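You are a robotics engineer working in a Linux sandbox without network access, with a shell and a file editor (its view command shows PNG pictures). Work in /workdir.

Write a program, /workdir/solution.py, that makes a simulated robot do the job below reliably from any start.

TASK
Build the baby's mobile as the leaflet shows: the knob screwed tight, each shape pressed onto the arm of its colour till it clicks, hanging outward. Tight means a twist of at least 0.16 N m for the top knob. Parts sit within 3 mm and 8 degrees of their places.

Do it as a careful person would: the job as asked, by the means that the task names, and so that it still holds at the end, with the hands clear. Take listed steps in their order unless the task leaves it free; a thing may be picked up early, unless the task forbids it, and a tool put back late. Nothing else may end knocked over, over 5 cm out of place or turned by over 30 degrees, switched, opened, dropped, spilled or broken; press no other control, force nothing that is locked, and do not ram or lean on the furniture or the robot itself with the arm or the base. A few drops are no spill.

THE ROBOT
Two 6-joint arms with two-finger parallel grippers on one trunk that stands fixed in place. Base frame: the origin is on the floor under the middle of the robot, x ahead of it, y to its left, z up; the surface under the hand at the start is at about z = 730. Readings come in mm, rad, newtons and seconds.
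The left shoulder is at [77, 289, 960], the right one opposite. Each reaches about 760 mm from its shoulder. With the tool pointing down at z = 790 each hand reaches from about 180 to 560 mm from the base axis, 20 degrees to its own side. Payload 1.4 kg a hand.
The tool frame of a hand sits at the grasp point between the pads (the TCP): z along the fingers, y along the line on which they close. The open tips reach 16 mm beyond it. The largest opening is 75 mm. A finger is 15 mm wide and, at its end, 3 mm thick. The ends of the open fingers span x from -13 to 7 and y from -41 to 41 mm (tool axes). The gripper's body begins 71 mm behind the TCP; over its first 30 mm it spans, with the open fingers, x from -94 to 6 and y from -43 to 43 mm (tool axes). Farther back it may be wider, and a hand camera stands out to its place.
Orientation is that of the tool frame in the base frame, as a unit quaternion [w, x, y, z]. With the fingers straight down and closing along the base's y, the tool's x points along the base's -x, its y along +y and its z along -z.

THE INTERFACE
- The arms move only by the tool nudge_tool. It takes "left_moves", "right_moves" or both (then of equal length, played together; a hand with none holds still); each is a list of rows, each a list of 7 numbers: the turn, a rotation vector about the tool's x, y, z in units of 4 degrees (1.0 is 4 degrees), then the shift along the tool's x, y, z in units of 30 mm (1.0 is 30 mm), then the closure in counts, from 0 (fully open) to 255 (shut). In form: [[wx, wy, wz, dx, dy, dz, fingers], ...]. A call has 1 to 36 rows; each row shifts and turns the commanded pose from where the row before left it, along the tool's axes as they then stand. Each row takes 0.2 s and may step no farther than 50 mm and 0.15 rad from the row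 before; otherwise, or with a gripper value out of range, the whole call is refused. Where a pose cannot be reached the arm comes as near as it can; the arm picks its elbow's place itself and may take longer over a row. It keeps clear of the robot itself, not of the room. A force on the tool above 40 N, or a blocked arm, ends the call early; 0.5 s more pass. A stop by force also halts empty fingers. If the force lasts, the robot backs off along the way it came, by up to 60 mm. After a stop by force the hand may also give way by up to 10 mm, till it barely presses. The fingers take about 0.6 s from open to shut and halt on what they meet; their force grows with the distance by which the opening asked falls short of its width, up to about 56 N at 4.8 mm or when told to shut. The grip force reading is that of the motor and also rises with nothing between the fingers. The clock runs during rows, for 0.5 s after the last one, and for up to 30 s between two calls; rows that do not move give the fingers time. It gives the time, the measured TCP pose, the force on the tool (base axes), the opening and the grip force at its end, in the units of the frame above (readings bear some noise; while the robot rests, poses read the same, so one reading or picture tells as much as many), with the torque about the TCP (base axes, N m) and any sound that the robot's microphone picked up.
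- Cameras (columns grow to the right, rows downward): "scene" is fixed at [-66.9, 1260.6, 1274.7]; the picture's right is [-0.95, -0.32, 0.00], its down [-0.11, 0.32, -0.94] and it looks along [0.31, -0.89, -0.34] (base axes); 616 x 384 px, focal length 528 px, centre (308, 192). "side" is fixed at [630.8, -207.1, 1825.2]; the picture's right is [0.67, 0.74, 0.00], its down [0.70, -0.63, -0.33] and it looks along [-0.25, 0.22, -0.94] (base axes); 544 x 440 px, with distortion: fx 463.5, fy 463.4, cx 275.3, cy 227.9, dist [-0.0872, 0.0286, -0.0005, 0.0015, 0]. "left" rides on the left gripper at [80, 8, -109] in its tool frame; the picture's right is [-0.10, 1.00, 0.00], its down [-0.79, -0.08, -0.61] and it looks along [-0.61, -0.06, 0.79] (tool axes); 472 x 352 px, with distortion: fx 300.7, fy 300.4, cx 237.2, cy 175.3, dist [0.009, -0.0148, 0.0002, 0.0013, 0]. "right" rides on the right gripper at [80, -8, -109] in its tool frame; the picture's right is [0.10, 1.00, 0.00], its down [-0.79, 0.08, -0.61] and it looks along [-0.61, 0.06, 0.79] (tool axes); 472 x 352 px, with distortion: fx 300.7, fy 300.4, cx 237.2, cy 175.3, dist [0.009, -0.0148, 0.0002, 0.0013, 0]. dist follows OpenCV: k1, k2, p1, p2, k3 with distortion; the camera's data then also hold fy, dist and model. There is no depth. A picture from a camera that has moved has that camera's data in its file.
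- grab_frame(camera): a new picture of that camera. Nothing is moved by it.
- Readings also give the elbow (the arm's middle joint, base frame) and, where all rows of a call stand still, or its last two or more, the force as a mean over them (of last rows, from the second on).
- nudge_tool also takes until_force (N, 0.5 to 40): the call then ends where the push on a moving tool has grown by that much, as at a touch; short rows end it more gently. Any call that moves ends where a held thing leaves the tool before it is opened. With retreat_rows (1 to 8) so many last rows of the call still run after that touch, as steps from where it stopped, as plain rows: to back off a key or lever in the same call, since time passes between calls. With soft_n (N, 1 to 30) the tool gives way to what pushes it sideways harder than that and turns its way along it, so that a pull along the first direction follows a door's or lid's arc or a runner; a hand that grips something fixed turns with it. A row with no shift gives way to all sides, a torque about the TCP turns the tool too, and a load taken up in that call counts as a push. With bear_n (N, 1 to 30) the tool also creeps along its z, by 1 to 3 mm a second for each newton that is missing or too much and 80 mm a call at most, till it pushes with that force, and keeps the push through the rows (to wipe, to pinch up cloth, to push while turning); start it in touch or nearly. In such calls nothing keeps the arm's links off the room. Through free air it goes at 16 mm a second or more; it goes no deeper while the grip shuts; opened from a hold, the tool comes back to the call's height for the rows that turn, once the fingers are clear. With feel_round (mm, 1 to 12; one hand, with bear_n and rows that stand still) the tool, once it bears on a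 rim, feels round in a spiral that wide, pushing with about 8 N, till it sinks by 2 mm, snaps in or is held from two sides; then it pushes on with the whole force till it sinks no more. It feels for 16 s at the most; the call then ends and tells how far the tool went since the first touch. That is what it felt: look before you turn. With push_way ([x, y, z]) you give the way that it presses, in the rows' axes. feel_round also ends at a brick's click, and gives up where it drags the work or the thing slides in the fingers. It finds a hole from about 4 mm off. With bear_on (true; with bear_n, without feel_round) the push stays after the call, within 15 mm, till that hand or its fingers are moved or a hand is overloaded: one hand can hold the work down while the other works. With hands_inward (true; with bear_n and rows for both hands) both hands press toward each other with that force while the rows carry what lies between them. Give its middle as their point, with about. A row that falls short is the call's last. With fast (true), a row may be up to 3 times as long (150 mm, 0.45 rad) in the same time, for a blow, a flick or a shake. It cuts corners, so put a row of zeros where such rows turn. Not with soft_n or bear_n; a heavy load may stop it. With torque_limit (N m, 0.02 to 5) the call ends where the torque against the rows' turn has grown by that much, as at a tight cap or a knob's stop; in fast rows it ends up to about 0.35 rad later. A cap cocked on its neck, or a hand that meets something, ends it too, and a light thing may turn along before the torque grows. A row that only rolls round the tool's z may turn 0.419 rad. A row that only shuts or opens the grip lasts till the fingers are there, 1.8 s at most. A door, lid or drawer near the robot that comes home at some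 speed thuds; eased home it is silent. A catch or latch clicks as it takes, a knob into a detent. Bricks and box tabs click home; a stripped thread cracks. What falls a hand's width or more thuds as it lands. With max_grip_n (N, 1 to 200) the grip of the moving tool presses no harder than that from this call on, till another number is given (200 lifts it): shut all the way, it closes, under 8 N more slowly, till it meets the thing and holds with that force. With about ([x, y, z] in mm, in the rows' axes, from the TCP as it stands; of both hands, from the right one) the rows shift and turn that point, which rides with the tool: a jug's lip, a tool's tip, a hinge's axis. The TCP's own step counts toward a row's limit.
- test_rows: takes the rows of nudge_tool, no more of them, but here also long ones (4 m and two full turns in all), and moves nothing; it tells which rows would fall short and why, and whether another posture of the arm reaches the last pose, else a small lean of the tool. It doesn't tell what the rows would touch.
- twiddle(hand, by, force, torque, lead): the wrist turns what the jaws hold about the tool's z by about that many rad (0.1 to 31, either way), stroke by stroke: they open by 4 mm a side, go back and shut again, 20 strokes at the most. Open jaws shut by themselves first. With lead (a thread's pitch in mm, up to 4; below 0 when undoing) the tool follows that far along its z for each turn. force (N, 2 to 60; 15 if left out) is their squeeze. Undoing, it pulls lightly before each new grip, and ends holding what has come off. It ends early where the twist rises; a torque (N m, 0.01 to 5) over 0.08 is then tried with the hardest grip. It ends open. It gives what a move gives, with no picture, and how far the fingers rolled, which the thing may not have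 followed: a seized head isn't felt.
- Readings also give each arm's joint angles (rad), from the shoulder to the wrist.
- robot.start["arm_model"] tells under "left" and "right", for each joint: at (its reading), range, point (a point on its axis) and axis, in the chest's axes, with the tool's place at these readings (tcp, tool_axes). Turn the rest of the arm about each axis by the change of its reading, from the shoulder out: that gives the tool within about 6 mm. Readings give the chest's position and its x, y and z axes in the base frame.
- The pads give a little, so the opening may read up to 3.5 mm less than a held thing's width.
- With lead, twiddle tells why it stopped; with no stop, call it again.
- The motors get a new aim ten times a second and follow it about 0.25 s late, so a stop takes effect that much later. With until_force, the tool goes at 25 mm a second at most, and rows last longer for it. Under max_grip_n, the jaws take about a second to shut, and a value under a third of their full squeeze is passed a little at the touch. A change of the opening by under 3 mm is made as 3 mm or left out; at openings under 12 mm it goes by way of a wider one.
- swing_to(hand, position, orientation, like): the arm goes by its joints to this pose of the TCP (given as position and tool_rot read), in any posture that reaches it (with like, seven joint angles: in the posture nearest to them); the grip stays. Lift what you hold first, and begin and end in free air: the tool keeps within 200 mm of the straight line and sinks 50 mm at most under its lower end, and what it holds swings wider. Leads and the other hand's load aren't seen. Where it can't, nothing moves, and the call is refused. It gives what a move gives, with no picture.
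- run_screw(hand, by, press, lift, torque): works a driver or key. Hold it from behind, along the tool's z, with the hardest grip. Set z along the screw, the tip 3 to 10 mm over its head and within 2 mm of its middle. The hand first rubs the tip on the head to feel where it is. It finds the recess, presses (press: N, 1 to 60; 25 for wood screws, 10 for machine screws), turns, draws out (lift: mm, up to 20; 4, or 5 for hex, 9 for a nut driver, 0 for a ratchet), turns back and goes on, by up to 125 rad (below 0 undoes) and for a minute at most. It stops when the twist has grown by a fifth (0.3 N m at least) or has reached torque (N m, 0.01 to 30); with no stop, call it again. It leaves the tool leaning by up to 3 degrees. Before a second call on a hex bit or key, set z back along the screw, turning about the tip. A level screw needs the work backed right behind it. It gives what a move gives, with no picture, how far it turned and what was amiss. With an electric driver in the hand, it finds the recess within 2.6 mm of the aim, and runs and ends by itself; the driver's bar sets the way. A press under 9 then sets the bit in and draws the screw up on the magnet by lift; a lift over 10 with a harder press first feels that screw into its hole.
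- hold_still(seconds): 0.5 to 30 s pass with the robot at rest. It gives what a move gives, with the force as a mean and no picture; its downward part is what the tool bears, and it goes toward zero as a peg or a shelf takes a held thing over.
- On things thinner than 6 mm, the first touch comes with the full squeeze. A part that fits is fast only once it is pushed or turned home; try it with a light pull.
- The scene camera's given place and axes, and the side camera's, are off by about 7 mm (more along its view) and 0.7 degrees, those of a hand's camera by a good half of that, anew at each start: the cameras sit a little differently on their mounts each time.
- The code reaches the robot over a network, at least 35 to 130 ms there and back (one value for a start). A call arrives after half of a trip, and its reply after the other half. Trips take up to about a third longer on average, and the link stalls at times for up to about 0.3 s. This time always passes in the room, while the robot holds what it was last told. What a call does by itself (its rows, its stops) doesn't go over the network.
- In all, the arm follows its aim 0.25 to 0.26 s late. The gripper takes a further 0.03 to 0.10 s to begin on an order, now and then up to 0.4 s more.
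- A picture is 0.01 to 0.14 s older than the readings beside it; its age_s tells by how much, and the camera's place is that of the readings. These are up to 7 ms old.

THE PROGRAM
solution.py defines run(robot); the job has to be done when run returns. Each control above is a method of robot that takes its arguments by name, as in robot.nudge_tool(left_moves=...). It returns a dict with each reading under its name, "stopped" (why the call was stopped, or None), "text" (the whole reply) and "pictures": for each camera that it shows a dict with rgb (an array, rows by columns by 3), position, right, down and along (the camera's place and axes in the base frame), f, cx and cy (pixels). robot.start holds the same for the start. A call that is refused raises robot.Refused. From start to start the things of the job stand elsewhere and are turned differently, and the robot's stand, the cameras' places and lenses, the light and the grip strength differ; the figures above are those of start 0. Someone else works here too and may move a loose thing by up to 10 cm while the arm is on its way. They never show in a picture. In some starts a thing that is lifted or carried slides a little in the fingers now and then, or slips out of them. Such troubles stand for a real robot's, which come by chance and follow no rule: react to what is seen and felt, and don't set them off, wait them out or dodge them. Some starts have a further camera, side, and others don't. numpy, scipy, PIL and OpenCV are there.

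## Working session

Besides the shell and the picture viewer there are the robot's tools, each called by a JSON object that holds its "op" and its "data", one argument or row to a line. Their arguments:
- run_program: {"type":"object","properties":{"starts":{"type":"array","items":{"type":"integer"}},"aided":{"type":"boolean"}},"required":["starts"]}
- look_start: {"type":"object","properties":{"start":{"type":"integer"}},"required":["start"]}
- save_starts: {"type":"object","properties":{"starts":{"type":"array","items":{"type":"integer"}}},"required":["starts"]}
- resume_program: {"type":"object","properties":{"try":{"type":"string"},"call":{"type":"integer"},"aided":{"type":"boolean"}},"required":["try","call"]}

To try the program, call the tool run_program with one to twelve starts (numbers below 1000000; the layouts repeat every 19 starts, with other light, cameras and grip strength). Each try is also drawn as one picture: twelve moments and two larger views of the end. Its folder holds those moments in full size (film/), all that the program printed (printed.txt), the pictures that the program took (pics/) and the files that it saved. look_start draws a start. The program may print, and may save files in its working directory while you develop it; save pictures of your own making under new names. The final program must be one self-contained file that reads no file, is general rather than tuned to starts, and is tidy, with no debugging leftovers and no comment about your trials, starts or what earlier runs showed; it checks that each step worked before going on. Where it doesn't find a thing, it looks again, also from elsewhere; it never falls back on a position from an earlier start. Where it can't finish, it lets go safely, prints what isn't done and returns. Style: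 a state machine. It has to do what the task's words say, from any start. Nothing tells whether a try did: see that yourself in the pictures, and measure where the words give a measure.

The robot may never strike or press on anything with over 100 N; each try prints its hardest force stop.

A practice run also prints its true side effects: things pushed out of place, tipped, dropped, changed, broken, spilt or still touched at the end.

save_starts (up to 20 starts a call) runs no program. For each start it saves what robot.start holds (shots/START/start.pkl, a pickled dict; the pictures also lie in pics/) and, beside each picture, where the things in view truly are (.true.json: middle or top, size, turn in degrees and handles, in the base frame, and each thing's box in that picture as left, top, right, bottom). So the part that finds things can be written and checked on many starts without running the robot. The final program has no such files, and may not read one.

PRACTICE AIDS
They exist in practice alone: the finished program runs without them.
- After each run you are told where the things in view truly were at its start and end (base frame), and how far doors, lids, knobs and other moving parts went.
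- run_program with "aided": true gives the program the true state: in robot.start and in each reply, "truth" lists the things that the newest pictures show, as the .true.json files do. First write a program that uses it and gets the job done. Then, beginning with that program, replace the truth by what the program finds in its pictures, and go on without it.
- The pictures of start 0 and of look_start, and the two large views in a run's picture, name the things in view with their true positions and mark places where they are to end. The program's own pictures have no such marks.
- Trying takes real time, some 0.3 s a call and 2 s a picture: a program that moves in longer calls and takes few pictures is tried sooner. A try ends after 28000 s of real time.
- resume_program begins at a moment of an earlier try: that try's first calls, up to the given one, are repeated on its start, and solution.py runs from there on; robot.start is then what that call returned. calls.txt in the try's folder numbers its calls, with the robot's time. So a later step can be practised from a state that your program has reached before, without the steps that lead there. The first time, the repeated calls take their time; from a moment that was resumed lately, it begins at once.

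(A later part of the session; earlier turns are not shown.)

{"op": "run_program", "data": {
  "starts": [0,2,3,4,5,6,7,8],
  "aided": true
}}

```text
start 0: the program ran to its end; ended at 1511 s after 868 calls; force stops 0; side effects: wm moon is still touched; picture: runs/042_start0/film.png
truly, at the start (base frame, mm): weighted foot middle [526.0, -32.0, 760.0], turned 119.0 degrees; mobile mast middle [321.0, 73.0, 749.0], turned 115.0 degrees; hub disc middle [568.0, 287.0, 743.0], turned 164.0 degrees; yellow and blue arm middle [479.0, 359.0, 748.0], turned -92.0 degrees; pink and teal arm middle [354.0, 442.0, 748.0], turned 92.0 degrees; orange and purple arm middle [414.0, 360.0, 748.0], turned 88.0 degrees; top knob middle [543.0, 172.0, 751.0], turned -19.0 degrees; yellow hanging star middle [555.0, -188.0, 745.0], turned -141.0 degrees; blue hanging cloud middle [370.0, -313.0, 799.0], turned -2.0 degrees; pink hanging heart middle [280.0, -216.0, 744.0], turned 178.0 degrees; teal hanging fish middle [500.0, -318.0, 800.0], turned -2.0 degrees; orange hanging sun middle [285.0, -321.0, 745.0], turned -6.0 degrees; purple hanging moon middle [419.0, -409.0, 752.0], turned -92.0 degrees; green project board middle [421.0, 70.0, 782.0], turned -92.0 degrees
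truly, at the end (base frame, mm): weighted foot middle [370.0, -73.0, 760.0], turned 97.0 degrees; mobile mast middle [370.0, -76.0, 856.0], turned 37.0 degrees; hub disc middle [370.0, -77.0, 915.0], turned 38.0 degrees; yellow and blue arm middle [370.0, -78.0, 929.0], turned 38.0 degrees; pink and teal arm middle [370.0, -78.0, 939.0], turned 98.0 degrees; orange and purple arm middle [370.0, -78.0, 948.0], turned 158.0 degrees; top knob middle [370.0, -79.0, 961.0], turned -148.0 degrees; yellow hanging star middle [555.0, -188.0, 745.0], turned -141.0 degrees; blue hanging cloud middle [282.0, -146.0, 901.0], turned 37.0 degrees; pink hanging heart middle [280.0, -216.0, 744.0], turned 178.0 degrees; teal hanging fish middle [386.0, -188.0, 910.0], turned 96.0 degrees; orange hanging sun middle [285.0, -320.0, 745.0], turned 11.0 degrees; purple hanging moon middle [239.0, -359.0, 999.0], turned 134.0 degrees; green project board middle [421.0, 70.0, 782.0], turned -92.0 degrees
[580 952s] tighten (knob): the knob doesn't get tight
[601 995s] tighten (knob): the top of the mobile isn't between the fingers
[821 1404s] click_on (moon): its seat isn't where it was
[838 1447s] locate (moon): the mobile doesn't show as it was built
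[853 1480s] locate (moon): the mobile doesn't show as it was built
[868 1511s] locate (moon): the mobile doesn't show as it was built
calls 868 clock 1511 real 2889 cpu 232

start 2: the program ran to its end; ended at 1916 s after 1049 calls; force stops 0; side effects: none; picture: runs/042_start2/film.png
truly, at the start (base frame, mm): weighted foot middle [429.0, -216.0, 760.0], turned 179.0 degrees; mobile mast middle [325.0, -85.0, 749.0], turned 91.0 degrees; hub disc middle [550.0, 130.0, 743.0], turned -90.0 degrees; yellow and blue arm middle [475.0, 205.0, 748.0], turned -90.0 degrees; pink and teal arm middle [345.0, 205.0, 748.0], turned -90.0 degrees; orange and purple arm middle [410.0, 205.0, 748.0], turned 90.0 degrees; top knob middle [618.0, 170.0, 742.0], turned 69.0 degrees; yellow hanging star middle [601.0, -426.0, 741.0], turned -56.0 degrees; blue hanging cloud middle [385.0, -470.0, 799.0], turned 0.0 degrees; pink hanging heart middle [366.0, -535.0, 740.0], turned -108.0 degrees; teal hanging fish middle [515.0, -471.0, 800.0], turned 0.0 degrees; orange hanging sun middle [292.0, -345.0, 745.0], turned -119.0 degrees; purple hanging moon middle [605.0, -299.0, 753.0], turned 0.0 degrees; green project board middle [425.0, -85.0, 782.0], turned -90.0 degrees
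truly, at the end (base frame, mm): weighted foot middle [327.0, -21.0, 760.0], turned -122.0 degrees; mobile mast middle [327.0, -21.0, 856.0], turned -63.0 degrees; hub disc middle [327.0, -21.0, 915.0], turned -125.0 degrees; yellow and blue arm middle [327.0, -21.0, 928.0], turned -4.0 degrees; pink and teal arm middle [327.0, -21.0, 938.0], turned 55.0 degrees; orange and purple arm middle [327.0, -21.0, 948.0], turned 114.0 degrees; top knob middle [327.0, -21.0, 961.0], turned 73.0 degrees; yellow hanging star middle [439.0, -30.0, 897.0], turned -6.0 degrees; blue hanging cloud middle [215.0, -12.0, 903.0], turned -5.0 degrees; pink hanging heart middle [390.0, 72.0, 907.0], turned 59.0 degrees; teal hanging fish middle [264.0, -113.0, 914.0], turned 55.0 degrees; orange hanging sun middle [281.0, 81.0, 915.0], turned 116.0 degrees; purple hanging moon middle [369.0, -125.0, 915.0], turned 114.0 degrees; toddler t-shirt middle [558.0, 538.0, 765.0], its own corners (two of the hem, then the upper outer ends) [[465.0, 514.0, 734.0], [558.0, 508.0, 731.0], [634.0, 473.0, 733.0], [526.0, 633.0, 731.0]], the middle of its top edge [649.0, 579.0, 739.0], 22% lying open; green project board middle [425.0, -85.0, 782.0], turned -90.0 degrees
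[649 1128s] pick (star): it doesn't show in the hand as it should
[675 1175s] carry (star): the right hand was stopped: stopped in row 12 (right hand): the held thing left the tool; the commanded pose is now the measured one
[875 1578s] pick (moon): no way for the right hand
[897 1636s] carry (moon): its seat isn't where it was
[1049 1916s] The mobile is built.
calls 1049 clock 1916 real 3551 cpu 268

start 3: the program ran to its end; ended at 1884 s after 1010 calls; force stops 0; side effects: wm moon is still touched; picture: runs/042_start3/film.png
truly, at the start (base frame, mm): weighted foot middle [527.0, 101.0, 760.0], turned -84.0 degrees; mobile mast middle [327.0, 118.0, 749.0], turned 117.0 degrees; hub disc middle [582.0, 327.0, 743.0], turned -23.0 degrees; yellow and blue arm middle [475.0, 409.0, 748.0], turned -90.0 degrees; pink and teal arm middle [305.0, 448.0, 748.0], turned -80.0 degrees; orange and purple arm middle [410.0, 409.0, 748.0], turned 90.0 degrees; top knob middle [461.0, 230.0, 751.0], turned 28.0 degrees; yellow hanging star middle [570.0, -85.0, 745.0], turned -121.0 degrees; blue hanging cloud middle [390.0, -267.0, 799.0], turned 0.0 degrees; pink hanging heart middle [303.0, -203.0, 745.0], turned -116.0 degrees; teal hanging fish middle [520.0, -266.0, 800.0], turned 0.0 degrees; orange hanging sun middle [357.0, -107.0, 745.0], turned 84.0 degrees; purple hanging moon middle [592.0, -168.0, 755.0], turned 3.0 degrees; green project board middle [427.0, 119.0, 782.0], turned -90.0 degrees
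truly, at the end (base frame, mm): weighted foot middle [303.0, 81.0, 760.0], turned 70.0 degrees; mobile mast middle [304.0, 80.0, 856.0], turned 131.0 degrees; hub disc middle [305.0, 78.0, 915.0], turned -49.0 degrees; yellow and blue arm middle [305.0, 78.0, 929.0], turned 131.0 degrees; pink and teal arm middle [305.0, 78.0, 938.0], turned -169.0 degrees; orange and purple arm middle [305.0, 77.0, 948.0], turned -109.0 degrees; top knob middle [305.0, 77.0, 961.0], turned 29.0 degrees; yellow hanging star middle [570.0, -85.0, 745.0], turned -121.0 degrees; blue hanging cloud middle [378.0, -7.0, 901.0], turned 128.0 degrees; pink hanging heart middle [195.0, 57.0, 908.0], turned -169.0 degrees; teal hanging fish middle [415.0, 99.0, 913.0], turned -171.0 degrees; orange hanging sun middle [268.0, -28.0, 913.0], turned -109.0 degrees; purple hanging moon middle [346.0, 182.0, 922.0], turned -109.0 degrees; green project board middle [427.0, 119.0, 782.0], turned -90.0 degrees
[819 1471s] click_on (moon): its seat isn't where it was
[852 1545s] click_on (moon): its seat isn't where it was
[891 1629s] click_on (moon): its seat isn't where it was
[933 1711s] click_on (moon): its seat isn't where it was
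[985 1817s] click_on (moon): its seat isn't where it was
[1010 1883s] click_on (moon): its seat isn't where it was
calls 1010 clock 1883 real 3474 cpu 240

start 4: the program ran to its end; ended at 382 s after 241 calls; force stops 0; side effects: none; picture: runs/042_start4/film.png
truly, at the start (base frame, mm): weighted foot middle [457.0, -15.0, 760.0], turned -92.0 degrees; mobile mast middle [317.0, -11.0, 749.0], turned 100.0 degrees; hub disc middle [569.0, -17.0, 743.0], turned 174.0 degrees; yellow and blue arm middle [582.0, 394.0, 748.0], turned -60.0 degrees; pink and teal arm middle [347.0, 278.0, 748.0], turned -92.0 degrees; orange and purple arm middle [412.0, 276.0, 748.0], turned 88.0 degrees; top knob middle [576.0, 167.0, 751.0], turned 37.0 degrees; yellow hanging star middle [417.0, -333.0, 745.0], turned -167.0 degrees; blue hanging cloud middle [365.0, -398.0, 799.0], turned -2.0 degrees; pink hanging heart middle [343.0, -215.0, 744.0], turned 125.0 degrees; teal hanging fish middle [495.0, -402.0, 800.0], turned -2.0 degrees; orange hanging sun middle [317.0, -327.0, 745.0], turned -17.0 degrees; purple hanging moon middle [602.0, -318.0, 751.0], turned -48.0 degrees; green project board middle [417.0, -14.0, 782.0], turned -92.0 degrees
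truly, at the end (base frame, mm): weighted foot middle [303.0, 47.0, 760.0], turned -30.0 degrees; mobile mast middle [303.0, 47.0, 856.0], turned 91.0 degrees; hub disc middle [303.0, 47.0, 915.0], turned -150.0 degrees; yellow and blue arm middle [582.0, 394.0, 748.0], turned -60.0 degrees; pink and teal arm middle [347.0, 278.0, 748.0], turned -92.0 degrees; orange and purple arm middle [412.0, 276.0, 748.0], turned 88.0 degrees; top knob middle [576.0, 167.0, 751.0], turned 37.0 degrees; yellow hanging star middle [417.0, -333.0, 745.0], turned -167.0 degrees; blue hanging cloud middle [365.0, -398.0, 799.0], turned -2.0 degrees; pink hanging heart middle [343.0, -215.0, 744.0], turned 125.0 degrees; teal hanging fish middle [495.0, -402.0, 800.0], turned -2.0 degrees; orange hanging sun middle [317.0, -327.0, 745.0], turned -17.0 degrees; purple hanging moon middle [602.0, -318.0, 751.0], turned -48.0 degrees; toddler t-shirt middle [558.0, 638.0, 765.0], its own corners (two of the hem, then the upper outer ends) [[465.0, 614.0, 734.0], [558.0, 608.0, 731.0], [634.0, 573.0, 733.0], [526.0, 733.0, 731.0]], the middle of its top edge [649.0, 679.0, 739.0], 22% lying open; green project board middle [417.0, -14.0, 782.0], turned -92.0 degrees
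[199 340s] pick (yellow/blue arm): out of the left hand's reach
[209 352s] choose (yellow/blue arm): no grasp in reach
[217 360s] choose (yellow/blue arm): no grasp in reach
[225 367s] choose (yellow/blue arm): no grasp in reach
[233 374s] choose (yellow/blue arm): no grasp in reach
[241 381s] choose (yellow/blue arm): no grasp in reach
calls 241 clock 381 real 461 cpu 38

start 5: the program ran to its end; ended at 2205 s after 1199 calls; force stops 0; side effects: none; picture: runs/042_start5/film.png
truly, at the start (base frame, mm): weighted foot middle [386.0, -7.0, 760.0], turned -31.0 degrees; mobile mast middle [272.0, -1.0, 749.0], turned 95.0 degrees; hub disc middle [458.0, 168.0, 743.0], turned 107.0 degrees; yellow and blue arm middle [418.0, 392.0, 748.0], turned -88.0 degrees; pink and teal arm middle [283.0, 290.0, 748.0], turned -88.0 degrees; orange and purple arm middle [348.0, 291.0, 748.0], turned 92.0 degrees; top knob middle [614.0, 331.0, 742.0], turned -170.0 degrees; yellow hanging star middle [553.0, -326.0, 741.0], turned -45.0 degrees; blue hanging cloud middle [344.0, -384.0, 799.0], turned 2.0 degrees; pink hanging heart middle [335.0, -465.0, 741.0], turned -53.0 degrees; teal hanging fish middle [474.0, -380.0, 800.0], turned 2.0 degrees; orange hanging sun middle [274.0, -406.0, 745.0], turned -1.0 degrees; purple hanging moon middle [524.0, 19.0, 755.0], turned 9.0 degrees; green project board middle [372.0, 2.0, 782.0], turned -88.0 degrees; baby mobile leaflet middle [703.0, 71.0, 863.0], turned -84.0 degrees
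truly, at the end (base frame, mm): weighted foot middle [395.0, 67.0, 760.0], turned 39.0 degrees; mobile mast middle [395.0, 67.0, 856.0], turned 159.0 degrees; hub disc middle [395.0, 67.0, 915.0], turned 94.0 degrees; yellow and blue arm middle [395.0, 67.0, 928.0], turned 154.0 degrees; pink and teal arm middle [395.0, 67.0, 938.0], turned -145.0 degrees; orange and purple arm middle [395.0, 67.0, 948.0], turned -86.0 degrees; top knob middle [395.0, 67.0, 961.0], turned -161.0 degrees; yellow hanging star middle [294.0, 116.0, 897.0], turned 155.0 degrees; blue hanging cloud middle [495.0, 18.0, 903.0], turned 151.0 degrees; pink hanging heart middle [303.0, 4.0, 907.0], turned -146.0 degrees; teal hanging fish middle [487.0, 131.0, 913.0], turned -145.0 degrees; orange hanging sun middle [402.0, -44.0, 915.0], turned -90.0 degrees; purple hanging moon middle [392.0, 179.0, 916.0], turned -86.0 degrees
[157 261s] slide_on (disc): the left hand rests on something
[403 698s] tighten (knob): the top of the mobile isn't between the fingers
[426 741s] tighten (knob): the top of the mobile isn't between the fingers
[851 1528s] turn (knob): the right hand was stopped: row 5 (row 5: joint 4 at its end (1 is at the shoulder); short by 11.0 mm and 0.052 rad)
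[1199 2205s] The mobile is built.
calls 1199 clock 2205 real 4292 cpu 314

start 6: the program ran to its end; ended at 1575 s after 860 calls; force stops 0; side effects: none; picture: runs/042_start6/film.png
truly, at the start (base frame, mm): weighted foot middle [380.0, -246.0, 760.0], turned 98.0 degrees; mobile mast middle [275.0, -135.0, 749.0], turned 91.0 degrees; hub disc middle [609.0, 217.0, 734.0], turned -63.0 degrees; yellow and blue arm middle [423.0, 90.0, 748.0], turned -83.0 degrees; pink and teal arm middle [295.0, 155.0, 748.0], turned -90.0 degrees; orange and purple arm middle [360.0, 155.0, 748.0], turned 90.0 degrees; top knob middle [525.0, 145.0, 751.0], turned 122.0 degrees; yellow hanging star middle [537.0, -162.0, 741.0], turned 3.0 degrees; blue hanging cloud middle [336.0, -520.0, 799.0], turned 0.0 degrees; pink hanging heart middle [309.0, -579.0, 740.0], turned 93.0 degrees; teal hanging fish middle [466.0, -520.0, 800.0], turned 0.0 degrees; orange hanging sun middle [244.0, -473.0, 744.0], turned 180.0 degrees; purple hanging moon middle [569.0, -439.0, 752.0], turned 0.0 degrees; green project board middle [375.0, -135.0, 782.0], turned -90.0 degrees
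truly, at the end (base frame, mm): weighted foot middle [282.0, 7.0, 760.0], turned 25.0 degrees; mobile mast middle [284.0, 5.0, 856.0], turned 25.0 degrees; hub disc middle [286.0, 4.0, 915.0], turned 140.0 degrees; yellow and blue arm middle [286.0, 4.0, 929.0], turned 139.0 degrees; pink and teal arm middle [286.0, 3.0, 939.0], turned -160.0 degrees; orange and purple arm middle [286.0, 3.0, 948.0], turned -101.0 degrees; top knob middle [287.0, 3.0, 961.0], turned -15.0 degrees; yellow hanging star middle [537.0, -162.0, 741.0], turned 2.0 degrees; blue hanging cloud middle [370.0, -69.0, 900.0], turned 139.0 degrees; pink hanging heart middle [180.0, -34.0, 909.0], turned -162.0 degrees; teal hanging fish middle [391.0, 42.0, 912.0], turned -161.0 degrees; orange hanging sun middle [264.0, -106.0, 913.0], turned -100.0 degrees; purple hanging moon middle [312.0, 113.0, 917.0], turned -101.0 degrees; green project board middle [375.0, -134.0, 782.0], turned -90.0 degrees; baby mobile leaflet middle [720.0, -111.0, 863.0], turned -89.0 degrees
[698 1259s] locate (foot): the mobile doesn't show as it was built
[843 1512s] choose (star): no grasp in reach
[848 1534s] choose (star): no grasp in reach
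[852 1548s] choose (star): no grasp in reach
[856 1561s] choose (star): no grasp in reach
[860 1575s] choose (star): no grasp in reach
calls 860 clock 1575 real 2964 cpu 279

start 7: the program ran to its end; ended at 1497 s after 826 calls; force stops 0; side effects: wm mast is still touched; wm sun is still touched; picture: runs/042_start7/film.png
truly, at the start (base frame, mm): weighted foot middle [545.0, 31.0, 760.0], turned 78.0 degrees; mobile mast middle [327.0, 6.0, 749.0], turned 123.0 degrees; hub disc middle [534.0, 183.0, 743.0], turned -6.0 degrees; yellow and blue arm middle [470.0, 299.0, 748.0], turned -89.0 degrees; pink and teal arm middle [316.0, 303.0, 748.0], turned -88.0 degrees; orange and purple arm middle [405.0, 298.0, 748.0], turned 91.0 degrees; top knob middle [569.0, 369.0, 751.0], turned 158.0 degrees; yellow hanging star middle [461.0, -357.0, 745.0], turned 5.0 degrees; blue hanging cloud middle [396.0, -378.0, 799.0], turned 1.0 degrees; pink hanging heart middle [298.0, -252.0, 744.0], turned -137.0 degrees; teal hanging fish middle [526.0, -375.0, 800.0], turned 1.0 degrees; orange hanging sun middle [423.0, -303.0, 745.0], turned -32.0 degrees; purple hanging moon middle [606.0, -371.0, 755.0], turned -25.0 degrees; green project board middle [427.0, 8.0, 782.0], turned -89.0 degrees
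truly, at the end (base frame, mm): weighted foot middle [316.0, 54.0, 760.0], turned -124.0 degrees; mobile mast middle [248.0, -326.0, 890.0], turned 6.0 degrees; hub disc middle [294.0, -339.0, 924.0], turned 67.0 degrees; yellow and blue arm middle [304.0, -342.0, 932.0], turned 67.0 degrees; pink and teal arm middle [312.0, -344.0, 938.0], turned 107.0 degrees; orange and purple arm middle [320.0, -346.0, 944.0], turned -166.0 degrees; top knob middle [330.0, -349.0, 951.0], turned -137.0 degrees; yellow hanging star middle [461.0, -356.0, 745.0], turned 5.0 degrees; blue hanging cloud middle [241.0, -438.0, 937.0], turned 68.0 degrees; pink hanging heart middle [261.0, -252.0, 988.0], turned 107.0 degrees; teal hanging fish middle [319.0, -424.0, 855.0], turned 108.0 degrees; orange hanging sun middle [225.0, -356.0, 1011.0], turned -168.0 degrees; purple hanging moon middle [607.0, -371.0, 755.0], turned -27.0 degrees; green project board middle [426.0, 9.0, 782.0], turned -89.0 degrees
[749 1327s] click_on (sun): its seat isn't where it was
[766 1371s] locate (sun): the mobile doesn't show as it was built
[781 1403s] locate (sun): the mobile doesn't show as it was built
[796 1435s] locate (sun): the mobile doesn't show as it was built
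[811 1466s] locate (sun): the mobile doesn't show as it was built
[826 1497s] locate (sun): the mobile doesn't show as it was built
calls 826 clock 1497 real 3004 cpu 275

start 8: the program ran to its end; ended at 1816 s after 1052 calls; force stops 0; side effects: wm star is still touched; picture: runs/042_start8/film.png
truly, at the start (base frame, mm): weighted foot middle [527.0, -192.0, 760.0], turned -85.0 degrees; mobile mast middle [316.0, -145.0, 749.0], turned 117.0 degrees; hub disc middle [522.0, -20.0, 743.0], turned 139.0 degrees; yellow and blue arm middle [476.0, 212.0, 748.0], turned -98.0 degrees; pink and teal arm middle [344.0, 144.0, 748.0], turned -92.0 degrees; orange and purple arm middle [409.0, 143.0, 748.0], turned 88.0 degrees; top knob middle [452.0, -50.0, 751.0], turned -5.0 degrees; yellow hanging star middle [450.0, -410.0, 745.0], turned 90.0 degrees; blue hanging cloud middle [366.0, -531.0, 799.0], turned -2.0 degrees; pink hanging heart middle [277.0, -469.0, 744.0], turned 178.0 degrees; teal hanging fish middle [496.0, -535.0, 800.0], turned -2.0 degrees; orange hanging sun middle [265.0, -327.0, 741.0], turned 178.0 degrees; purple hanging moon middle [556.0, -371.0, 755.0], turned 5.0 degrees; green project board middle [416.0, -148.0, 782.0], turned -92.0 degrees
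truly, at the end (base frame, mm): weighted foot middle [299.0, 47.0, 760.0], turned 102.0 degrees; mobile mast middle [320.0, -38.0, 831.0], turned -154.0 degrees; hub disc middle [324.0, -5.0, 880.0], turned -92.0 degrees; yellow and blue arm middle [325.0, 2.0, 891.0], turned -97.0 degrees; pink and teal arm middle [326.0, 8.0, 899.0], turned -32.0 degrees; orange and purple arm middle [327.0, 13.0, 907.0], turned 20.0 degrees; top knob middle [328.0, 21.0, 918.0], turned 131.0 degrees; yellow hanging star middle [228.0, -361.0, 1047.0], turned -9.0 degrees; blue hanging cloud middle [335.0, 80.0, 807.0], turned -98.0 degrees; pink hanging heart middle [277.0, -469.0, 744.0], turned 178.0 degrees; teal hanging fish middle [233.0, 51.0, 849.0], turned -31.0 degrees; orange hanging sun middle [425.0, 31.0, 847.0], turned 20.0 degrees; purple hanging moon middle [556.0, -370.0, 755.0], turned 10.0 degrees; green project board middle [416.0, -147.0, 782.0], turned -92.0 degrees
[602 1026s] click_on (sun): its seat isn't where it was
[990 1669s] click_on (star): its seat isn't where it was
[1007 1720s] locate (star): the mobile doesn't show as it was built
[1022 1751s] locate (star): the mobile doesn't show as it was built
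[1037 1784s] locate (star): the mobile doesn't show as it was built
[1052 1816s] locate (star): the mobile doesn't show as it was built
calls 1052 clock 1816 real 3359 cpu 273
```

```bash
cd /workdir
./lg 042_start7 '== CLICK_ON sun' 150 | grep -v 'settle\|near grasp\|vantage' | head -24; echo; ./lg 042_start3 '== CLICK_ON moon' 150 | grep -v 'settle\|near grasp\|vantage' | head -16
```

```text
[700 1259s] == CLICK_ON sun real 2126 cpu 163
[706 1269s] fit [ 2.73 -0.55 15.56 -0.47 0.59 -0.09] 0.17 [2.5 0.7 0.5] mast [326.69 60.01] [ 1.26 -0.45]
[713 1281s] fit [ 1.08 0.29 13.76 -0.09 -0.21 -0.1 ] 0.16 [-3.9 -0.3 -2. ] mast [326.54 60.09] [ 1.36 -0.51]
[716 1284s] fit [ 1.04 -0.29 11.93 -0.28 0.15 -0. ] 0.15 [4.3 0.8 0.6] mast [326.47 60.06] [ 1.3 -0.42]
[722 1295s] fit [-1.26 -1.21 11.9 -0.23 0.06 0.12] 0.14 [ 1.7 -0.4 -0.9] mast [326.52 60.38] [ 1.43 -0.56]
[728 1306s] fit [-0.56 -0.45 13.02 -0.02 0.19 0.02] 0.14 [ 1.5 1.3 -0.2] mast [326.56 60.52] [ 1.43 -0.56]
[729 1308s] peck 0 [ 0.54 -0.13 4.08 -1.4 0.28 -0.04] [-5. -1.2 -0.6]
[731 1308s] fit [ 1.44 0.99 2.55 -1.41 1. 0.66] 0.20 [-5. -1.2 -0.6] mast [326.67 60.43] [ 1.5 -0.3]
[732 1311s] press 5 False ('foot', [315, 57, 760], -127.0, 0) ('mast', [316, 57, 856], 113.0, 1)
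[734 1311s] fit [ 0.83 -0.23 1.67 -1.12 -0.38 0.18] 0.23 [ 5.73 -0.37 1.71] mast [326.97 61.06] [ 0.98 -0.38]
[735 1314s] press 9 False ('foot', [315, 57, 760], -127.0, 0) ('mast', [316, 57, 856], 113.0, 1)
[737 1314s] fit [ 0.87 -0.25 1.69 0.05 -1.2 -0.35] 0.22 [-0.62 -1.85 4.78] mast [326.68 61.2 ] [ 1.1 -0.5]
[738 1317s] press 13 False ('foot', [315, 57, 760], -127.0, 0) ('mast', [317, 57, 856], 114.0, 1)
[740 1317s] fit [ 1.05 -0.3 1.67 0.24 -1.06 -0.96] 0.22 [-0.73 -4.82 9.97] mast [326.32 61.09] [ 1.44 -0.66]
[741 1320s] press 17 False ('foot', [315, 57, 760], -127.0, 0) ('mast', [317, 57, 856], 115.0, 2)
[743 1320s] fit [ 0.89 -0.28 1.35 0.12 -0.73 -1.12] 0.25 [-0.03 -6.69 14.09] mast [326.35 59.68] [ 1.69 -0.11]
[744 1323s] nudge_tool heard: snap
[744 1323s] press 21 True ('foot', [314, 57, 760], -127.0, 0) ('mast', [316, 58, 856], 116.0, 1)
[746 1323s] fit [ 2.35 -0.44 1. 0.08 -1.23 -1.24] 0.41 [ 2.28 -8.53 18.09] mast [326.2 59.77] [1.45 0.49]
[748 1327s] regain 1728.1312674683068 0
[749 1327s] click_on (sun): its seat isn't where it was
[749 1327s] == RECOVER sun real 2306 cpu 177
[753 1334s] regain 0 1888.7368089126933
[753 1334s] == CHOOSE sun real 2329 cpu 180

[802 1445s] == CLICK_ON moon real 2623 cpu 176
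[809 1457s] fit [ 2.18 -0.48 21.21 -0.18 -0.72 -0.06] 0.17 [1.3 0.4 1.2] mast [308.49 82.19] [-0.01 -0.8 ]
[816 1469s] fit [-0.12 -0. 12.13 0.07 0.15 -0.02] 0.17 [-2.2 -1.8 -0.8] mast [308.43 82.18] [ 0.07 -0.77]
[817 1471s] peck 0 [0.79 0.9 3.69 0.26 1. 0.14] [-4.1 -6.7 -1.8]
[818 1471s] regain 144.0 589.0750638300259
[819 1471s] click_on (moon): its seat isn't where it was
[819 1471s] == RECOVER moon real 2684 cpu 181
[821 1474s] regain 0 637.8221672919865
[823 1478s] == CHOOSE moon real 2703 cpu 182
[823 1478s] == LOCATE moon real 2703 cpu 182
[827 1493s] == CHOOSE moon real 2732 cpu 184
[827 1493s] == CARRY moon real 2732 cpu 184
[830 1510s] == CLICK_ON moon real 2761 cpu 186
[836 1520s] fit [ 0.19 2.05 15.56 -0.18 0.13 0.08] 0.17 [ 0.6 0.7 -0.2] mast [308.74 81.25] [-0.01 -0.33]
[843 1532s] fit [-0.19 0.79 11.54 -0.19 0.62 0.25] 0.17 [ 1.7 2. -0.4] mast [308.79 81.18] [ 0.05 -0.43]
[849 1543s] fit [ 0.73 0.1 15.07 -0. -0.13 -0.04] 0.17 [2.2 2.5 0.9] mast [308.84 81.14] [ 0.04 -0.39]
```

```bash
cd /workdir; grep -h 'look#74[5-9]' runs/042_start7/log.txt | cut -c1-420; grep -h 'look#81[5689]' runs/042_start3/log.txt | cut -c1-420; dev/r.sh dev/show.py 042_start7 2 1.25 "745,748" None pre; cp v/a.png v/b.png; dev/r.sh dev/show.py 042_start3 2 1.25 "815,818" None pre; python3 -c "
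import cv2,numpy as np
cv2.imwrite('v/a.png',np.vstack([cv2.imread('v/b.png'),cv2.imread('v/a.png')]))"
```

```text
[745 1323s] look#745 right 0.7s sun:0.91/1 mast:0.92/6 yellow:0.74/8 pink:0.88/7 orange:0.61/20 cloud:0.83/11 fish:0.93/5 heart:0.69/7
[746 1323s] look#746 left 0.4s board:0.95/1 star:0.99/0 leaflet:1.00/0 moon:0.89/0 sun:0.94/6 cloud:0.81/4 yellow:0.96/1 orange:0.98/4 knob:0.89/1
[748 1327s] look#748 right 1.9s sun:0.87/1 mast:0.76/11 yellow:0.91/5 disc:0.98/2 pink:0.91/13 orange:0.85/5 cloud:0.73/9 fish:0.93/6
[749 1327s] look#749 left 0.3s board:0.94/1 star:0.99/0 leaflet:0.97/0 moon:0.88/0 sun:0.94/27 orange:0.98/20 yellow:0.89/11 cloud:0.70/9
[815 1469s] look#815 right 0.3s moon:0.83/6 orange:0.87/2 | MISS knob s0.58 f0.21 c0.95 x15 L114 sh0.50
[816 1469s] look#816 left 0.6s board:0.88/0 leaflet:0.81/0 mast:1.00/0 moon:0.98/8 disc:1.00/2 yellow:0.85/1 pink:1.00/6 orange:0.90/4 knob:0.97/0 fish:0.97/1 heart:0.82/8 sun:0.93/2
[818 1471s] look#818 right 0.8s moon:1.00/4 | MISS knob s0.61 f0.26 c0.91 x3 L137 sh0.55
[819 1471s] look#819 left 0.6s board:0.84/0 leaflet:0.76/1 mast:1.00/0 moon:0.91/5 disc:0.92/0 yellow:0.81/0 pink:0.99/8 orange:0.97/5 knob:0.97/0 fish:0.85/1 heart:0.86/12 sun:0.96/2
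```

View /workdir/v/a.png

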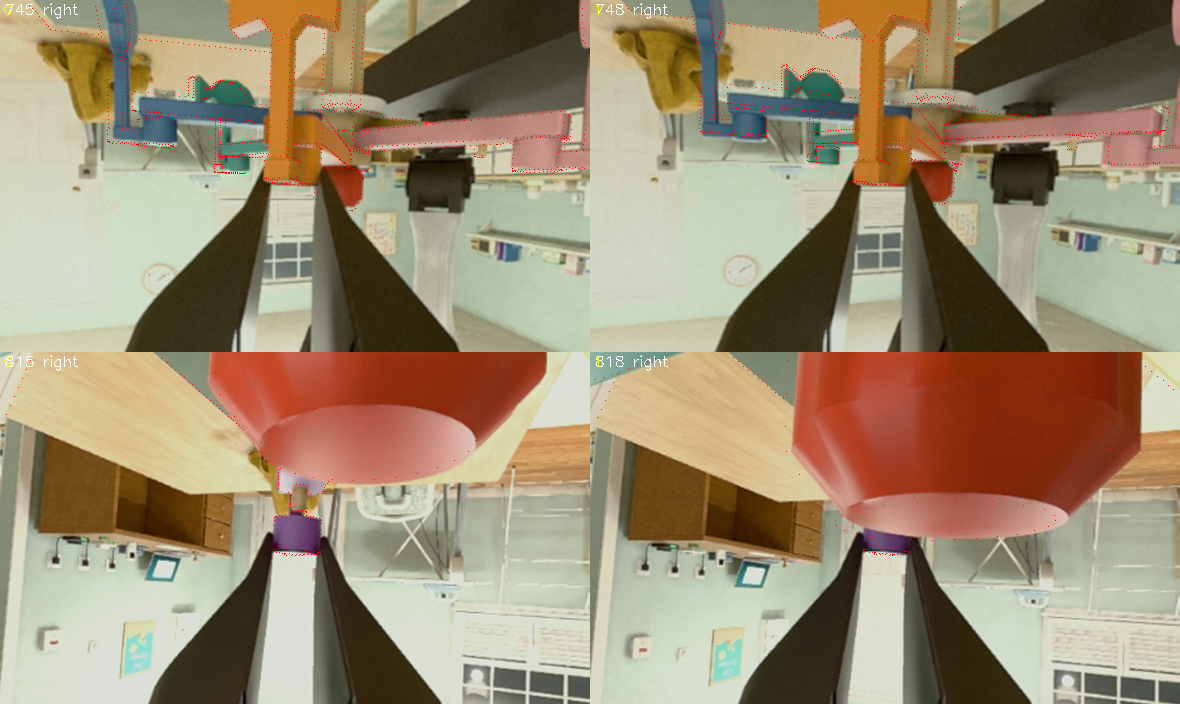

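```bash
cd /workdir; ./lg 042_start0 '== START_THREAD' 130 | grep 'peck\|stroke\|turned\|seated\|== \|tighten' | cut -c1-100 | awk 'NR<14 || (NR>60 && NR<84)'; echo; ./lg 042_start5 '== START_THREAD' 130 | grep 'peck\|stroke\|turned\|seated\|top grip\|tighten' | cut -c1-110 | head -30
```

```text
[301 509s] == START_THREAD knob real 693 cpu 57
[324 546s] peck 0 [ 0.56 -0.63 0.72 0.82 0.71 0.11] [ 0.3 -0.4 2.9]
[327 551s] == RELEASE knob real 776 cpu 62
[332 555s] seated [-0.2 -0.02 0.45 0.23 -0.1 0. ] [-0.04 0.14]
[332 555s] == CHOOSE knob real 789 cpu 63
[332 555s] == TIGHTEN knob real 789 cpu 63
[342 584s] stroke 8 [-3.39 3.72 1.41] [-0.23 -0.12 0.08]
[345 586s] turned -3 of 52 knob [ -0. -0.04 205.52] foot [306.53 45.08 738.94] [0. 0.1] ('knob', [30
[350 596s] stroke 9 [-4.9 5.42 0.5 ] [-0.19 -0.11 0.07]
[353 598s] turned 1 of 60 knob [ -0.01 -0.02 205.2 ] foot [306.47 45.11 738.76] [0.01 0.05] ('knob',
[358 608s] stroke 9 [-5.26 5.89 0.36] [-0.15 -0.03 0.06]
[361 610s] turned 0 of 60 knob [ -0.02 0.02 204.7 ] foot [306.5 44.75 738.64] [-0.07 -0.17] ('knob',
[368 625s] stroke 9 [-4.99 6.08 0.17] [-0.21 -0.18 0.09]
[560 923s] stroke 12 [-4.95 6.82 0.74] [-0.2 -0.11 0.05]
[563 924s] turned 1 of 82 knob [ -0. -0. 198.84] foot [319.29 53.16 739.09] [ 0.02 -0.09] ('knob', [
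[568 936s] stroke 12 [-2.38 4.07 2.37] [-0.13 -0.19 0.03]
[571 937s] turned 1 of 82 knob [ 0. 0. 198.89] foot [320.38 53.81 739.15] [-0.04 0.1 ] ('knob', [321
[576 948s] stroke 11 [-2.65 6.41 2.19] [-0.19 -0.18 0.28]
[579 949s] turned 20 of 75 knob [ -0. 0. 198.45] foot [340.71 53.82 739.44] [-0.91 -1.29] ('knob', [
[580 952s] tighten (knob): the knob doesn't get tight
[580 952s] == RECOVER knob real 1606 cpu 92
[583 956s] == CHOOSE knob real 1609 cpu 92
[583 956s] == TIGHTEN knob real 1609 cpu 92
[592 979s] stroke 20 [-2.59 3.35 0.45] [-0.22 -0.05 0.47]
[595 980s] turned 122 of 142 knob [ 0. 0. 197.78] foot [352.37 23.12 739.23] [-1.3 -1.64] ('knob', [
[601 995s] tighten (knob): the top of the mobile isn't between the fingers
[601 995s] == RECOVER knob real 1683 cpu 96
[605 999s] == CHOOSE knob real 1693 cpu 97
[605 999s] == TIGHTEN knob real 1693 cpu 97
[617 1034s] stroke 23 [-2.27 -4.52 -0.16] [-0.02 0.25 0.41]
[620 1035s] turned 142 of 165 knob [ 0.01 -0.01 198.44] foot [344.89 1.1 738.88] [-0.06 -0.02] ('kno
[625 1049s] stroke 11 [2.69 2.54 8.17] [-0.23 -0.02 0.61]
[629 1051s] turned 48 of 75 knob [ -0. -0. 198.38] foot [344.02 2.24 738.84] [0.12 0.07] ('knob', [3
[630 1054s] == CHOOSE knob real 1776 cpu 101
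[630 1054s] == LOCATE sun real 1776 cpu 101
[633 1060s] == CHOOSE sun real 1782 cpu 102

[375 643s] peck 0 [ 0.29 -0.54 0.51 0.65 0.37 0.04] [-2.1 1.6 3.2]
[383 653s] seated [ 0.01 -0.35 0.32 0.44 -0.12 -0. ] [-0. 0.11]
[393 678s] top grip 27.8 56.7
[394 682s] stroke 15 [-4.51 2.72 11.57] [ 0.07 -0.58 0.02]
[397 684s] turned -4 of 105 knob [ -0.02 0.02 205.47] foot [306.36 37.34 741.1 ] [ 5.26 -0.08] ('knob', [318, 
[403 698s] top grip 0.0 43.0
[403 698s] tighten (knob): the top of the mobile isn't between the fingers
[416 721s] top grip 28.2 56.8
[417 726s] stroke 15 [-5.05 1.91 12.5 ] [ 0.21 -0.62 0. ]
[420 727s] turned -3 of 105 knob [ -0.06 -0.04 205.34] foot [308.87 36.26 742.08] [5.71 0.76] ('knob', [322, 3
[426 741s] top grip 0.0 43.7
[426 741s] tighten (knob): the top of the mobile isn't between the fingers
[439 762s] top grip 28.0 56.9
[440 767s] stroke 15 [-3.66 1.38 9.08] [ 0.06 -0.55 0.05]
[443 768s] turned -2 of 105 knob [ -0.03 0.01 204.75] foot [309.27 35.33 740.19] [ 2.95 -0.3 ] ('knob', [310, 
[449 781s] top grip 27.5 57.2
[450 786s] stroke 15 [-6.11 2.46 3.61] [ 0. -0.39 0.05]
[453 787s] turned 1 of 105 knob [ 0.02 0.03 204.39] foot [308.65 35.81 740.08] [3.01 0.3 ] ('knob', [310, 29, 
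[457 795s] top grip 27.5 56.9
[458 800s] stroke 15 [-5.45 2.05 4.97] [ 0.13 -0.44 0.06]
[461 801s] turned 0 of 105 knob [ 0.01 0.01 204.15] foot [308.38 35.41 739.98] [2.72 0.57] ('knob', [309, 31, 
[465 809s] top grip 27.8 56.9
[466 814s] stroke 15 [-5.26 2.81 7.03] [ 0.15 -0.5 0.05]
[469 815s] turned -0 of 105 knob [ -0.03 0.01 203.68] foot [308.89 35.19 739.86] [ 2.96 -0.1 ] ('knob', [310, 
[475 828s] top grip 28.0 57.0
[476 832s] stroke 15 [-5.67 2.31 8.19] [ 0.2 -0.51 0.05]
[479 834s] turned 0 of 105 knob [ -0.02 -0. 203.33] foot [309.12 35.35 739.72] [2.48 0.78] ('knob', [309, 32, 
[485 847s] top grip 28.0 57.1
[486 851s] stroke 15 [-5.61 3.06 4.59] [ 0.16 -0.48 0.08]
[489 852s] turned 0 of 105 knob [ -0.02 -0.01 202.84] foot [309.32 35.23 739.6 ] [2.78 0.04] ('knob', [310, 30
```

```bash
cd /workdir; cat dev/r.sh; cat > dev/q1.py <<'EOF'
for run,n,call in (('042_start5',383,394),('042_start0',332,342),('042_start2',0,0)):
    if not n:
        n=int([l for l in open(f'runs/{run}/log.txt') if '== TIGHTEN' in l][0].split()[0][1:]);call=int([l for l in open(f'runs/{run}/log.txt') if '] stroke' in l][0].split()[0][1:])
    j=job_of(run,n);w=j.world
    side,start=plan_stroke(w,w.pose('knob')@shift(z=12),range(0,360,10))
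    s=stroke_from(w,side,w.pose('knob'),start)
    print(run,side,len(s),'lean',np.degrees(np.arccos(-start[2,2])).round(),'knob',w.pose('knob')[:3,3],'bend',w.bend(side,w.joints[side]))
    for t in s[::4]: print('   ',w.joints_for(side,t),w.rough_joints(side,t@shift(z=-22)))
    c={n:o for n,name,kw,o in pickle.load(open(f'runs/{run}/calls.pkl','rb'))}
    print('  end',np.array(c[call][side+'_joint angles'])[[0,1,3,4,5,6]],c[call]['text'][:200] if 'short' in c[call]['text'] else '')
EOF
dev/r.sh dev/q1.py
```

```text
#!/bin/bash
# r.sh script args : run dev script on top of the sources
cd /workdir; f=$1; shift; t=/tmp/t_$(basename $f)_$$.py; cat src/[a-z]_*.py dev/wrap.py dev/dbg.py $f > $t; OMP_NUM_THREADS=1 OPENBLAS_NUM_THREADS=1 python3 $t "$@"
042_start5 left 21 lean 20.0 knob [307.82  40.66 955.8 ] bend [ 0.    0.02  0.   -0.04  0.04 -0.  ]
    [0.85 0.29 1.49 1.31 1.86 1.3 ] [0.87 0.29 1.41 1.4  1.85 1.32]
    [0.84 0.21 1.6  1.12 1.76 0.75] [0.85 0.19 1.53 1.2  1.76 0.76]
    [0.81 0.17 1.66 1.02 1.6  0.22] [0.81 0.14 1.6  1.1  1.59 0.22]
    [ 0.78  0.17  1.65  1.02  1.41 -0.3 ] [ 0.77  0.15  1.6   1.11  1.4  -0.31]
    [ 0.76  0.22  1.58  1.15  1.26 -0.84] [ 0.74  0.21  1.51  1.23  1.25 -0.86]
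    [ 0.74  0.31  1.47  1.35  1.18 -1.4 ] [ 0.72  0.31  1.38  1.44  1.17 -1.42]
  end [ 0.66  0.49  1.21  1.36  1.2  -0.65] 
042_start0 left 24 lean 10.0 knob [305.84  43.69 955.55] bend [-0.02  0.01  0.01  0.02  0.02 -0.02]
    [0.8  0.32 1.44 1.33 1.72 1.42] [0.81 0.33 1.34 1.42 1.72 1.43]
    [0.81 0.32 1.44 1.24 1.69 0.9 ] [0.81 0.32 1.36 1.33 1.68 0.91]
    [0.82 0.32 1.44 1.19 1.62 0.4 ] [0.82 0.31 1.37 1.27 1.61 0.39]
    [ 0.84  0.32  1.45  1.18  1.53 -0.11] [ 0.83  0.31  1.37  1.26  1.52 -0.11]
    [ 0.85  0.32  1.44  1.21  1.45 -0.61] [ 0.85  0.32  1.36  1.3   1.44 -0.62]
    [ 0.86  0.32  1.44  1.28  1.39 -1.12] [ 0.85  0.32  1.35  1.37  1.39 -1.14]
  end [0.81 0.49 1.22 1.36 1.62 0.52] 
042_start2 left 22 lean 20.0 knob [313.23  15.66 955.24] bend [-0.01  0.01  0.01  0.02 -0.   -0.06]
    [0.92 0.38 1.34 1.33 1.91 1.5 ] [0.94 0.39 1.25 1.43 1.9  1.52]
    [0.91 0.29 1.47 1.12 1.84 0.95] [0.92 0.28 1.41 1.2  1.83 0.96]
    [0.89 0.24 1.55 0.99 1.69 0.42] [0.89 0.22 1.5  1.07 1.68 0.42]
    [ 0.86  0.23  1.56  0.97  1.5  -0.1 ] [ 0.85  0.21  1.51  1.05  1.49 -0.11]
    [ 0.83  0.27  1.51  1.06  1.33 -0.64] [ 0.82  0.26  1.45  1.15  1.32 -0.65]
    [ 0.82  0.35  1.39  1.26  1.23 -1.19] [ 0.8   0.35  1.31  1.35  1.22 -1.21]
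  end [ 0.82  0.41  1.32  1.33  1.22 -1.32] 
```

```bash
cd /workdir; cat > dev/q1.py <<'EOF'
run='042_start0'
c={n:(name,kw,o) for n,name,kw,o in pickle.load(open(f'runs/{run}/calls.pkl','rb'))}
for n in range(333,343):
    name,kw,o=c[n]
    if name=='nudge_tool': print(n,list(kw)[0],len(list(kw.values())[0]),np.array(o['left_joint angles'])[[0,1,3,4,5,6]],o['left_position'],o['right_position'])
P=pics_of(run)
w=sight_of(P[min(k for k in P if k>=345)]).world
print(w.pose('foot'),w.pose('knob'),w.pose('left'))
EOF
dev/r.sh dev/q1.py; ./lg 042_start0 '== TIGHTEN' | head -8
```

```text
333 left_moves 2 [ 0.73  0.34  1.24  1.52  1.19 -1.52] [315.4, 43.9, 1020.7] [291.6, -111.2, 1051.1]
334 right_moves 18 [ 0.73  0.34  1.24  1.52  1.19 -1.52] [315.4, 43.9, 1020.7] [262.1, -373.2, 1045.0]
335 left_moves 30 [0.81 0.33 1.33 1.43 1.72 1.43] [296.5, 26.1, 1000.9] [262.1, -373.3, 1045.4]
337 right_moves 24 [0.81 0.33 1.33 1.43 1.72 1.43] [296.7, 26.1, 1000.5] [263.4, -141.5, 1044.9]
339 left_moves 4 [0.8  0.33 1.43 1.33 1.73 1.42] [301.8, 29.2, 978.1] [263.4, -141.6, 1044.9]
340 left_moves 9 [0.8  0.32 1.44 1.32 1.73 1.42] [301.6, 27.6, 977.9] [263.3, -141.5, 1044.8]
341 left_moves 5 [0.8  0.32 1.44 1.32 1.73 1.42] [301.6, 27.7, 977.8] [263.3, -141.5, 1044.8]
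342 left_moves 10 [0.81 0.49 1.22 1.36 1.62 0.52] [310.0, 19.9, 976.7] [263.3, -141.5, 1044.8]
[[  0.57  -0.82  -0.03 306.4 ]
 [  0.82   0.57  -0.09  46.19]
 [  0.09   0.03   1.   738.95]
 [  0.     0.     0.     1.  ]] [[  1.     0.06   0.   305.45]
 [ -0.06   1.     0.    43.67]
 [ -0.    -0.     1.   955.35]
 [  0.     0.     0.     1.  ]] [[ -0.96   0.27   0.09 313.03]
 [  0.28   0.96   0.01  34.48]
 [ -0.08   0.04  -1.   975.74]
 [  0.     0.     0.     1.  ]]
[332 555s] == TIGHTEN knob real 789 cpu 63
[336 569s] vantage [ 0.02 -0.1 2.06 1.16 0.49 0.35]
[340 580s] settle [-0.34 0.95 0.06]
[341 581s] top grip 28.3 56.0
[342 584s] stroke 8 [-3.39 3.72 1.41] [-0.23 -0.12 0.08]
[345 586s] turned -3 of 52 knob [ -0. -0.04 205.52] foot [306.53 45.08 738.94] [0. 0.1] ('knob', [304, 34, 968], 176.0, 0)
[348 592s] settle [-0.25 0.14 0.63]
[349 593s] top grip 27.7 55.6
```

```bash
cd /workdir; cat > dev/q1.py <<'EOF'
for run in ('042_start0','042_start5','042_start3'):
  P=pics_of(run);last=np.zeros(2)
  for n in sorted(P):
    if n>400: break
    w=loads(P[n][2]) if isinstance(P[n],tuple) and isinstance(P[n][2],bytes) else sight_of(P[n]).world
    if 'foot' in w:
        t=w.pose('foot')[:2,2]*57
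        if norm(t-last)>0.4: print(run,n,w.parent['foot'],t,np.sqrt(np.diag(w.doubt(None,'foot')))*(1,1,1,57,57,57));last=t
EOF
dev/r.sh dev/q1.py
```

```text
042_start0 80 right [1.85 1.29] [2.37 2.24 1.57 1.99 1.99 2.05]
042_start0 82 right [-0.25  0.06] [1.83 1.89 0.85 0.22 0.21 1.08]
042_start0 195 None [ 0.81 -0.81] [1.69 1.8  0.3  0.32 0.31 2.06]
042_start0 200 None [ 1.98 -1.99] [1.6  1.5  0.22 0.18 0.27 1.57]
042_start0 221 None [ 1.8  -1.55] [1.39 1.42 0.27 0.32 0.33 1.91]
042_start0 240 None [ 1.12 -2.39] [1.63 1.59 0.36 0.32 0.39 2.14]
042_start0 245 None [ 0.33 -3.6 ] [1.33 1.39 0.32 0.22 0.26 2.09]
042_start0 264 None [ 0.71 -3.39] [1.28 1.36 0.26 0.19 0.21 1.29]
042_start0 279 None [ 0.86 -3.  ] [1.23 1.31 0.21 0.14 0.16 0.69]
042_start0 332 None [-1.41 -4.91] [1.45 1.43 0.42 0.28 0.31 1.43]
042_start0 336 None [-1.79 -5.06] [1.26 1.35 0.32 0.24 0.25 1.41]
042_start5 83 right [0.27 0.32] [2.5  2.56 1.57 1.99 1.99 2.06]
042_start5 85 right [ 0.5  -0.26] [2.   2.17 0.71 0.21 0.21 0.96]
042_start5 91 None [0. 0.] [3.   3.   0.3  0.15 0.15 3.98]
042_start5 159 None [ 1.54 -0.33] [3.06 1.82 0.51 0.24 0.65 1.23]
042_start5 164 None [1.87 0.46] [2.1  1.78 0.5  0.24 0.55 1.22]
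042_start5 167 None [ 0.6  -0.52] [1.55 1.55 0.67 0.5  0.52 3.8 ]
042_start5 178 None [ 0.13 -0.67] [1.41 1.46 0.45 0.24 0.21 2.52]
042_start5 335 None [ 1.86 -2.38] [1.93 1.62 0.39 0.33 0.45 1.13]
042_start5 338 None [ 2.03 -4.  ] [1.26 1.28 0.31 0.14 0.13 1.11]
042_start5 373 None [ 1.4  -3.93] [1.28 1.27 0.37 0.13 0.12 1.02]
042_start5 383 None [ 5.18 -4.99] [1.38 1.34 0.44 0.2  0.31 1.64]
042_start5 396 None [ 4.57 -5.01] [1.21 1.22 0.33 0.14 0.23 1.55]
042_start3 85 left [1.63 0.26] [2.47 2.38 1.57 1.99 1.99 2.06]
042_start3 87 left [-2.05 -0.83] [2.11 1.84 0.85 0.24 0.23 0.8 ]
042_start3 94 None [0. 0.] [3.   3.   0.3  0.15 0.15 3.98]
042_start3 287 None [0.02 0.82] [1.8  1.61 0.26 0.29 0.3  1.3 ]
042_start3 290 None [-0.15  1.93] [1.56 1.46 0.22 0.14 0.11 1.26]
042_start3 384 None [-0.45  1.52] [1.46 1.35 0.17 0.19 0.19 1.25]
```

```bash
cd /workdir; for n in 194 199 244 331; do grep -h "look#$n\|look#$((n-1))" runs/042_start0/log.txt | cut -c1-200|tail -1; done;  grep -h "look#33[4-7]\|look#38[12]" runs/042_start5/log.txt | cut -c1-200; dev/r.sh dev/show.py 042_start0 3 0.85 "193,199,331" None pre; cp v/a.png v/b.png; dev/r.sh dev/show.py 042_start5 3 0.85 "334,336,382" None pre; python3 -c "
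import cv2,numpy as np
cv2.imwrite('v/a.png',np.vstack([cv2.imread('v/b.png'),cv2.imread('v/a.png')]))"
```

```text
[194 330s] look#194 left 0.3s board:1.00/2 foot:0.96/0 heart:0.95/0 sun:0.96/0 star:0.92/0 mast:1.00/6 leaflet:0.75/0 yellow:0.92/0 disc:0.90/16
[331 555s] look#331 left 0.7s board:0.97/2 mast:1.00/7 cloud:0.96/0 sun:0.93/0 moon:0.97/0 yellow:0.95/4 pink:0.97/10 orange:0.86/22 knob:0.88/2 | MISS heart s0.60 f0.32 c1.00 x0 L95 sh0.46
[334 565s] look#334 left 0.6s board:1.00/6 foot:0.97/1 moon:0.93/2 mast:0.64/8 yellow:0.85/4 pink:0.82/7 orange:0.99/9
[335 565s] look#335 right 0.4s board:1.00/1 moon:0.76/2 leaflet:0.97/1 knob:1.00/0 pink:0.95/2 disc:1.00/0 yellow:0.81/2 orange:0.95/5 mast:0.88/0 foot:0.90/6
[382 653s] look#382 left 0.6s board:0.97/4 mast:0.69/9 cloud:0.85/0 sun:0.89/1 yellow:0.89/14 pink:0.95/16 orange:0.98/7 knob:0.94/2 | MISS heart s0.98 f0.18 c1.00 x1 L98 sh0.67
```

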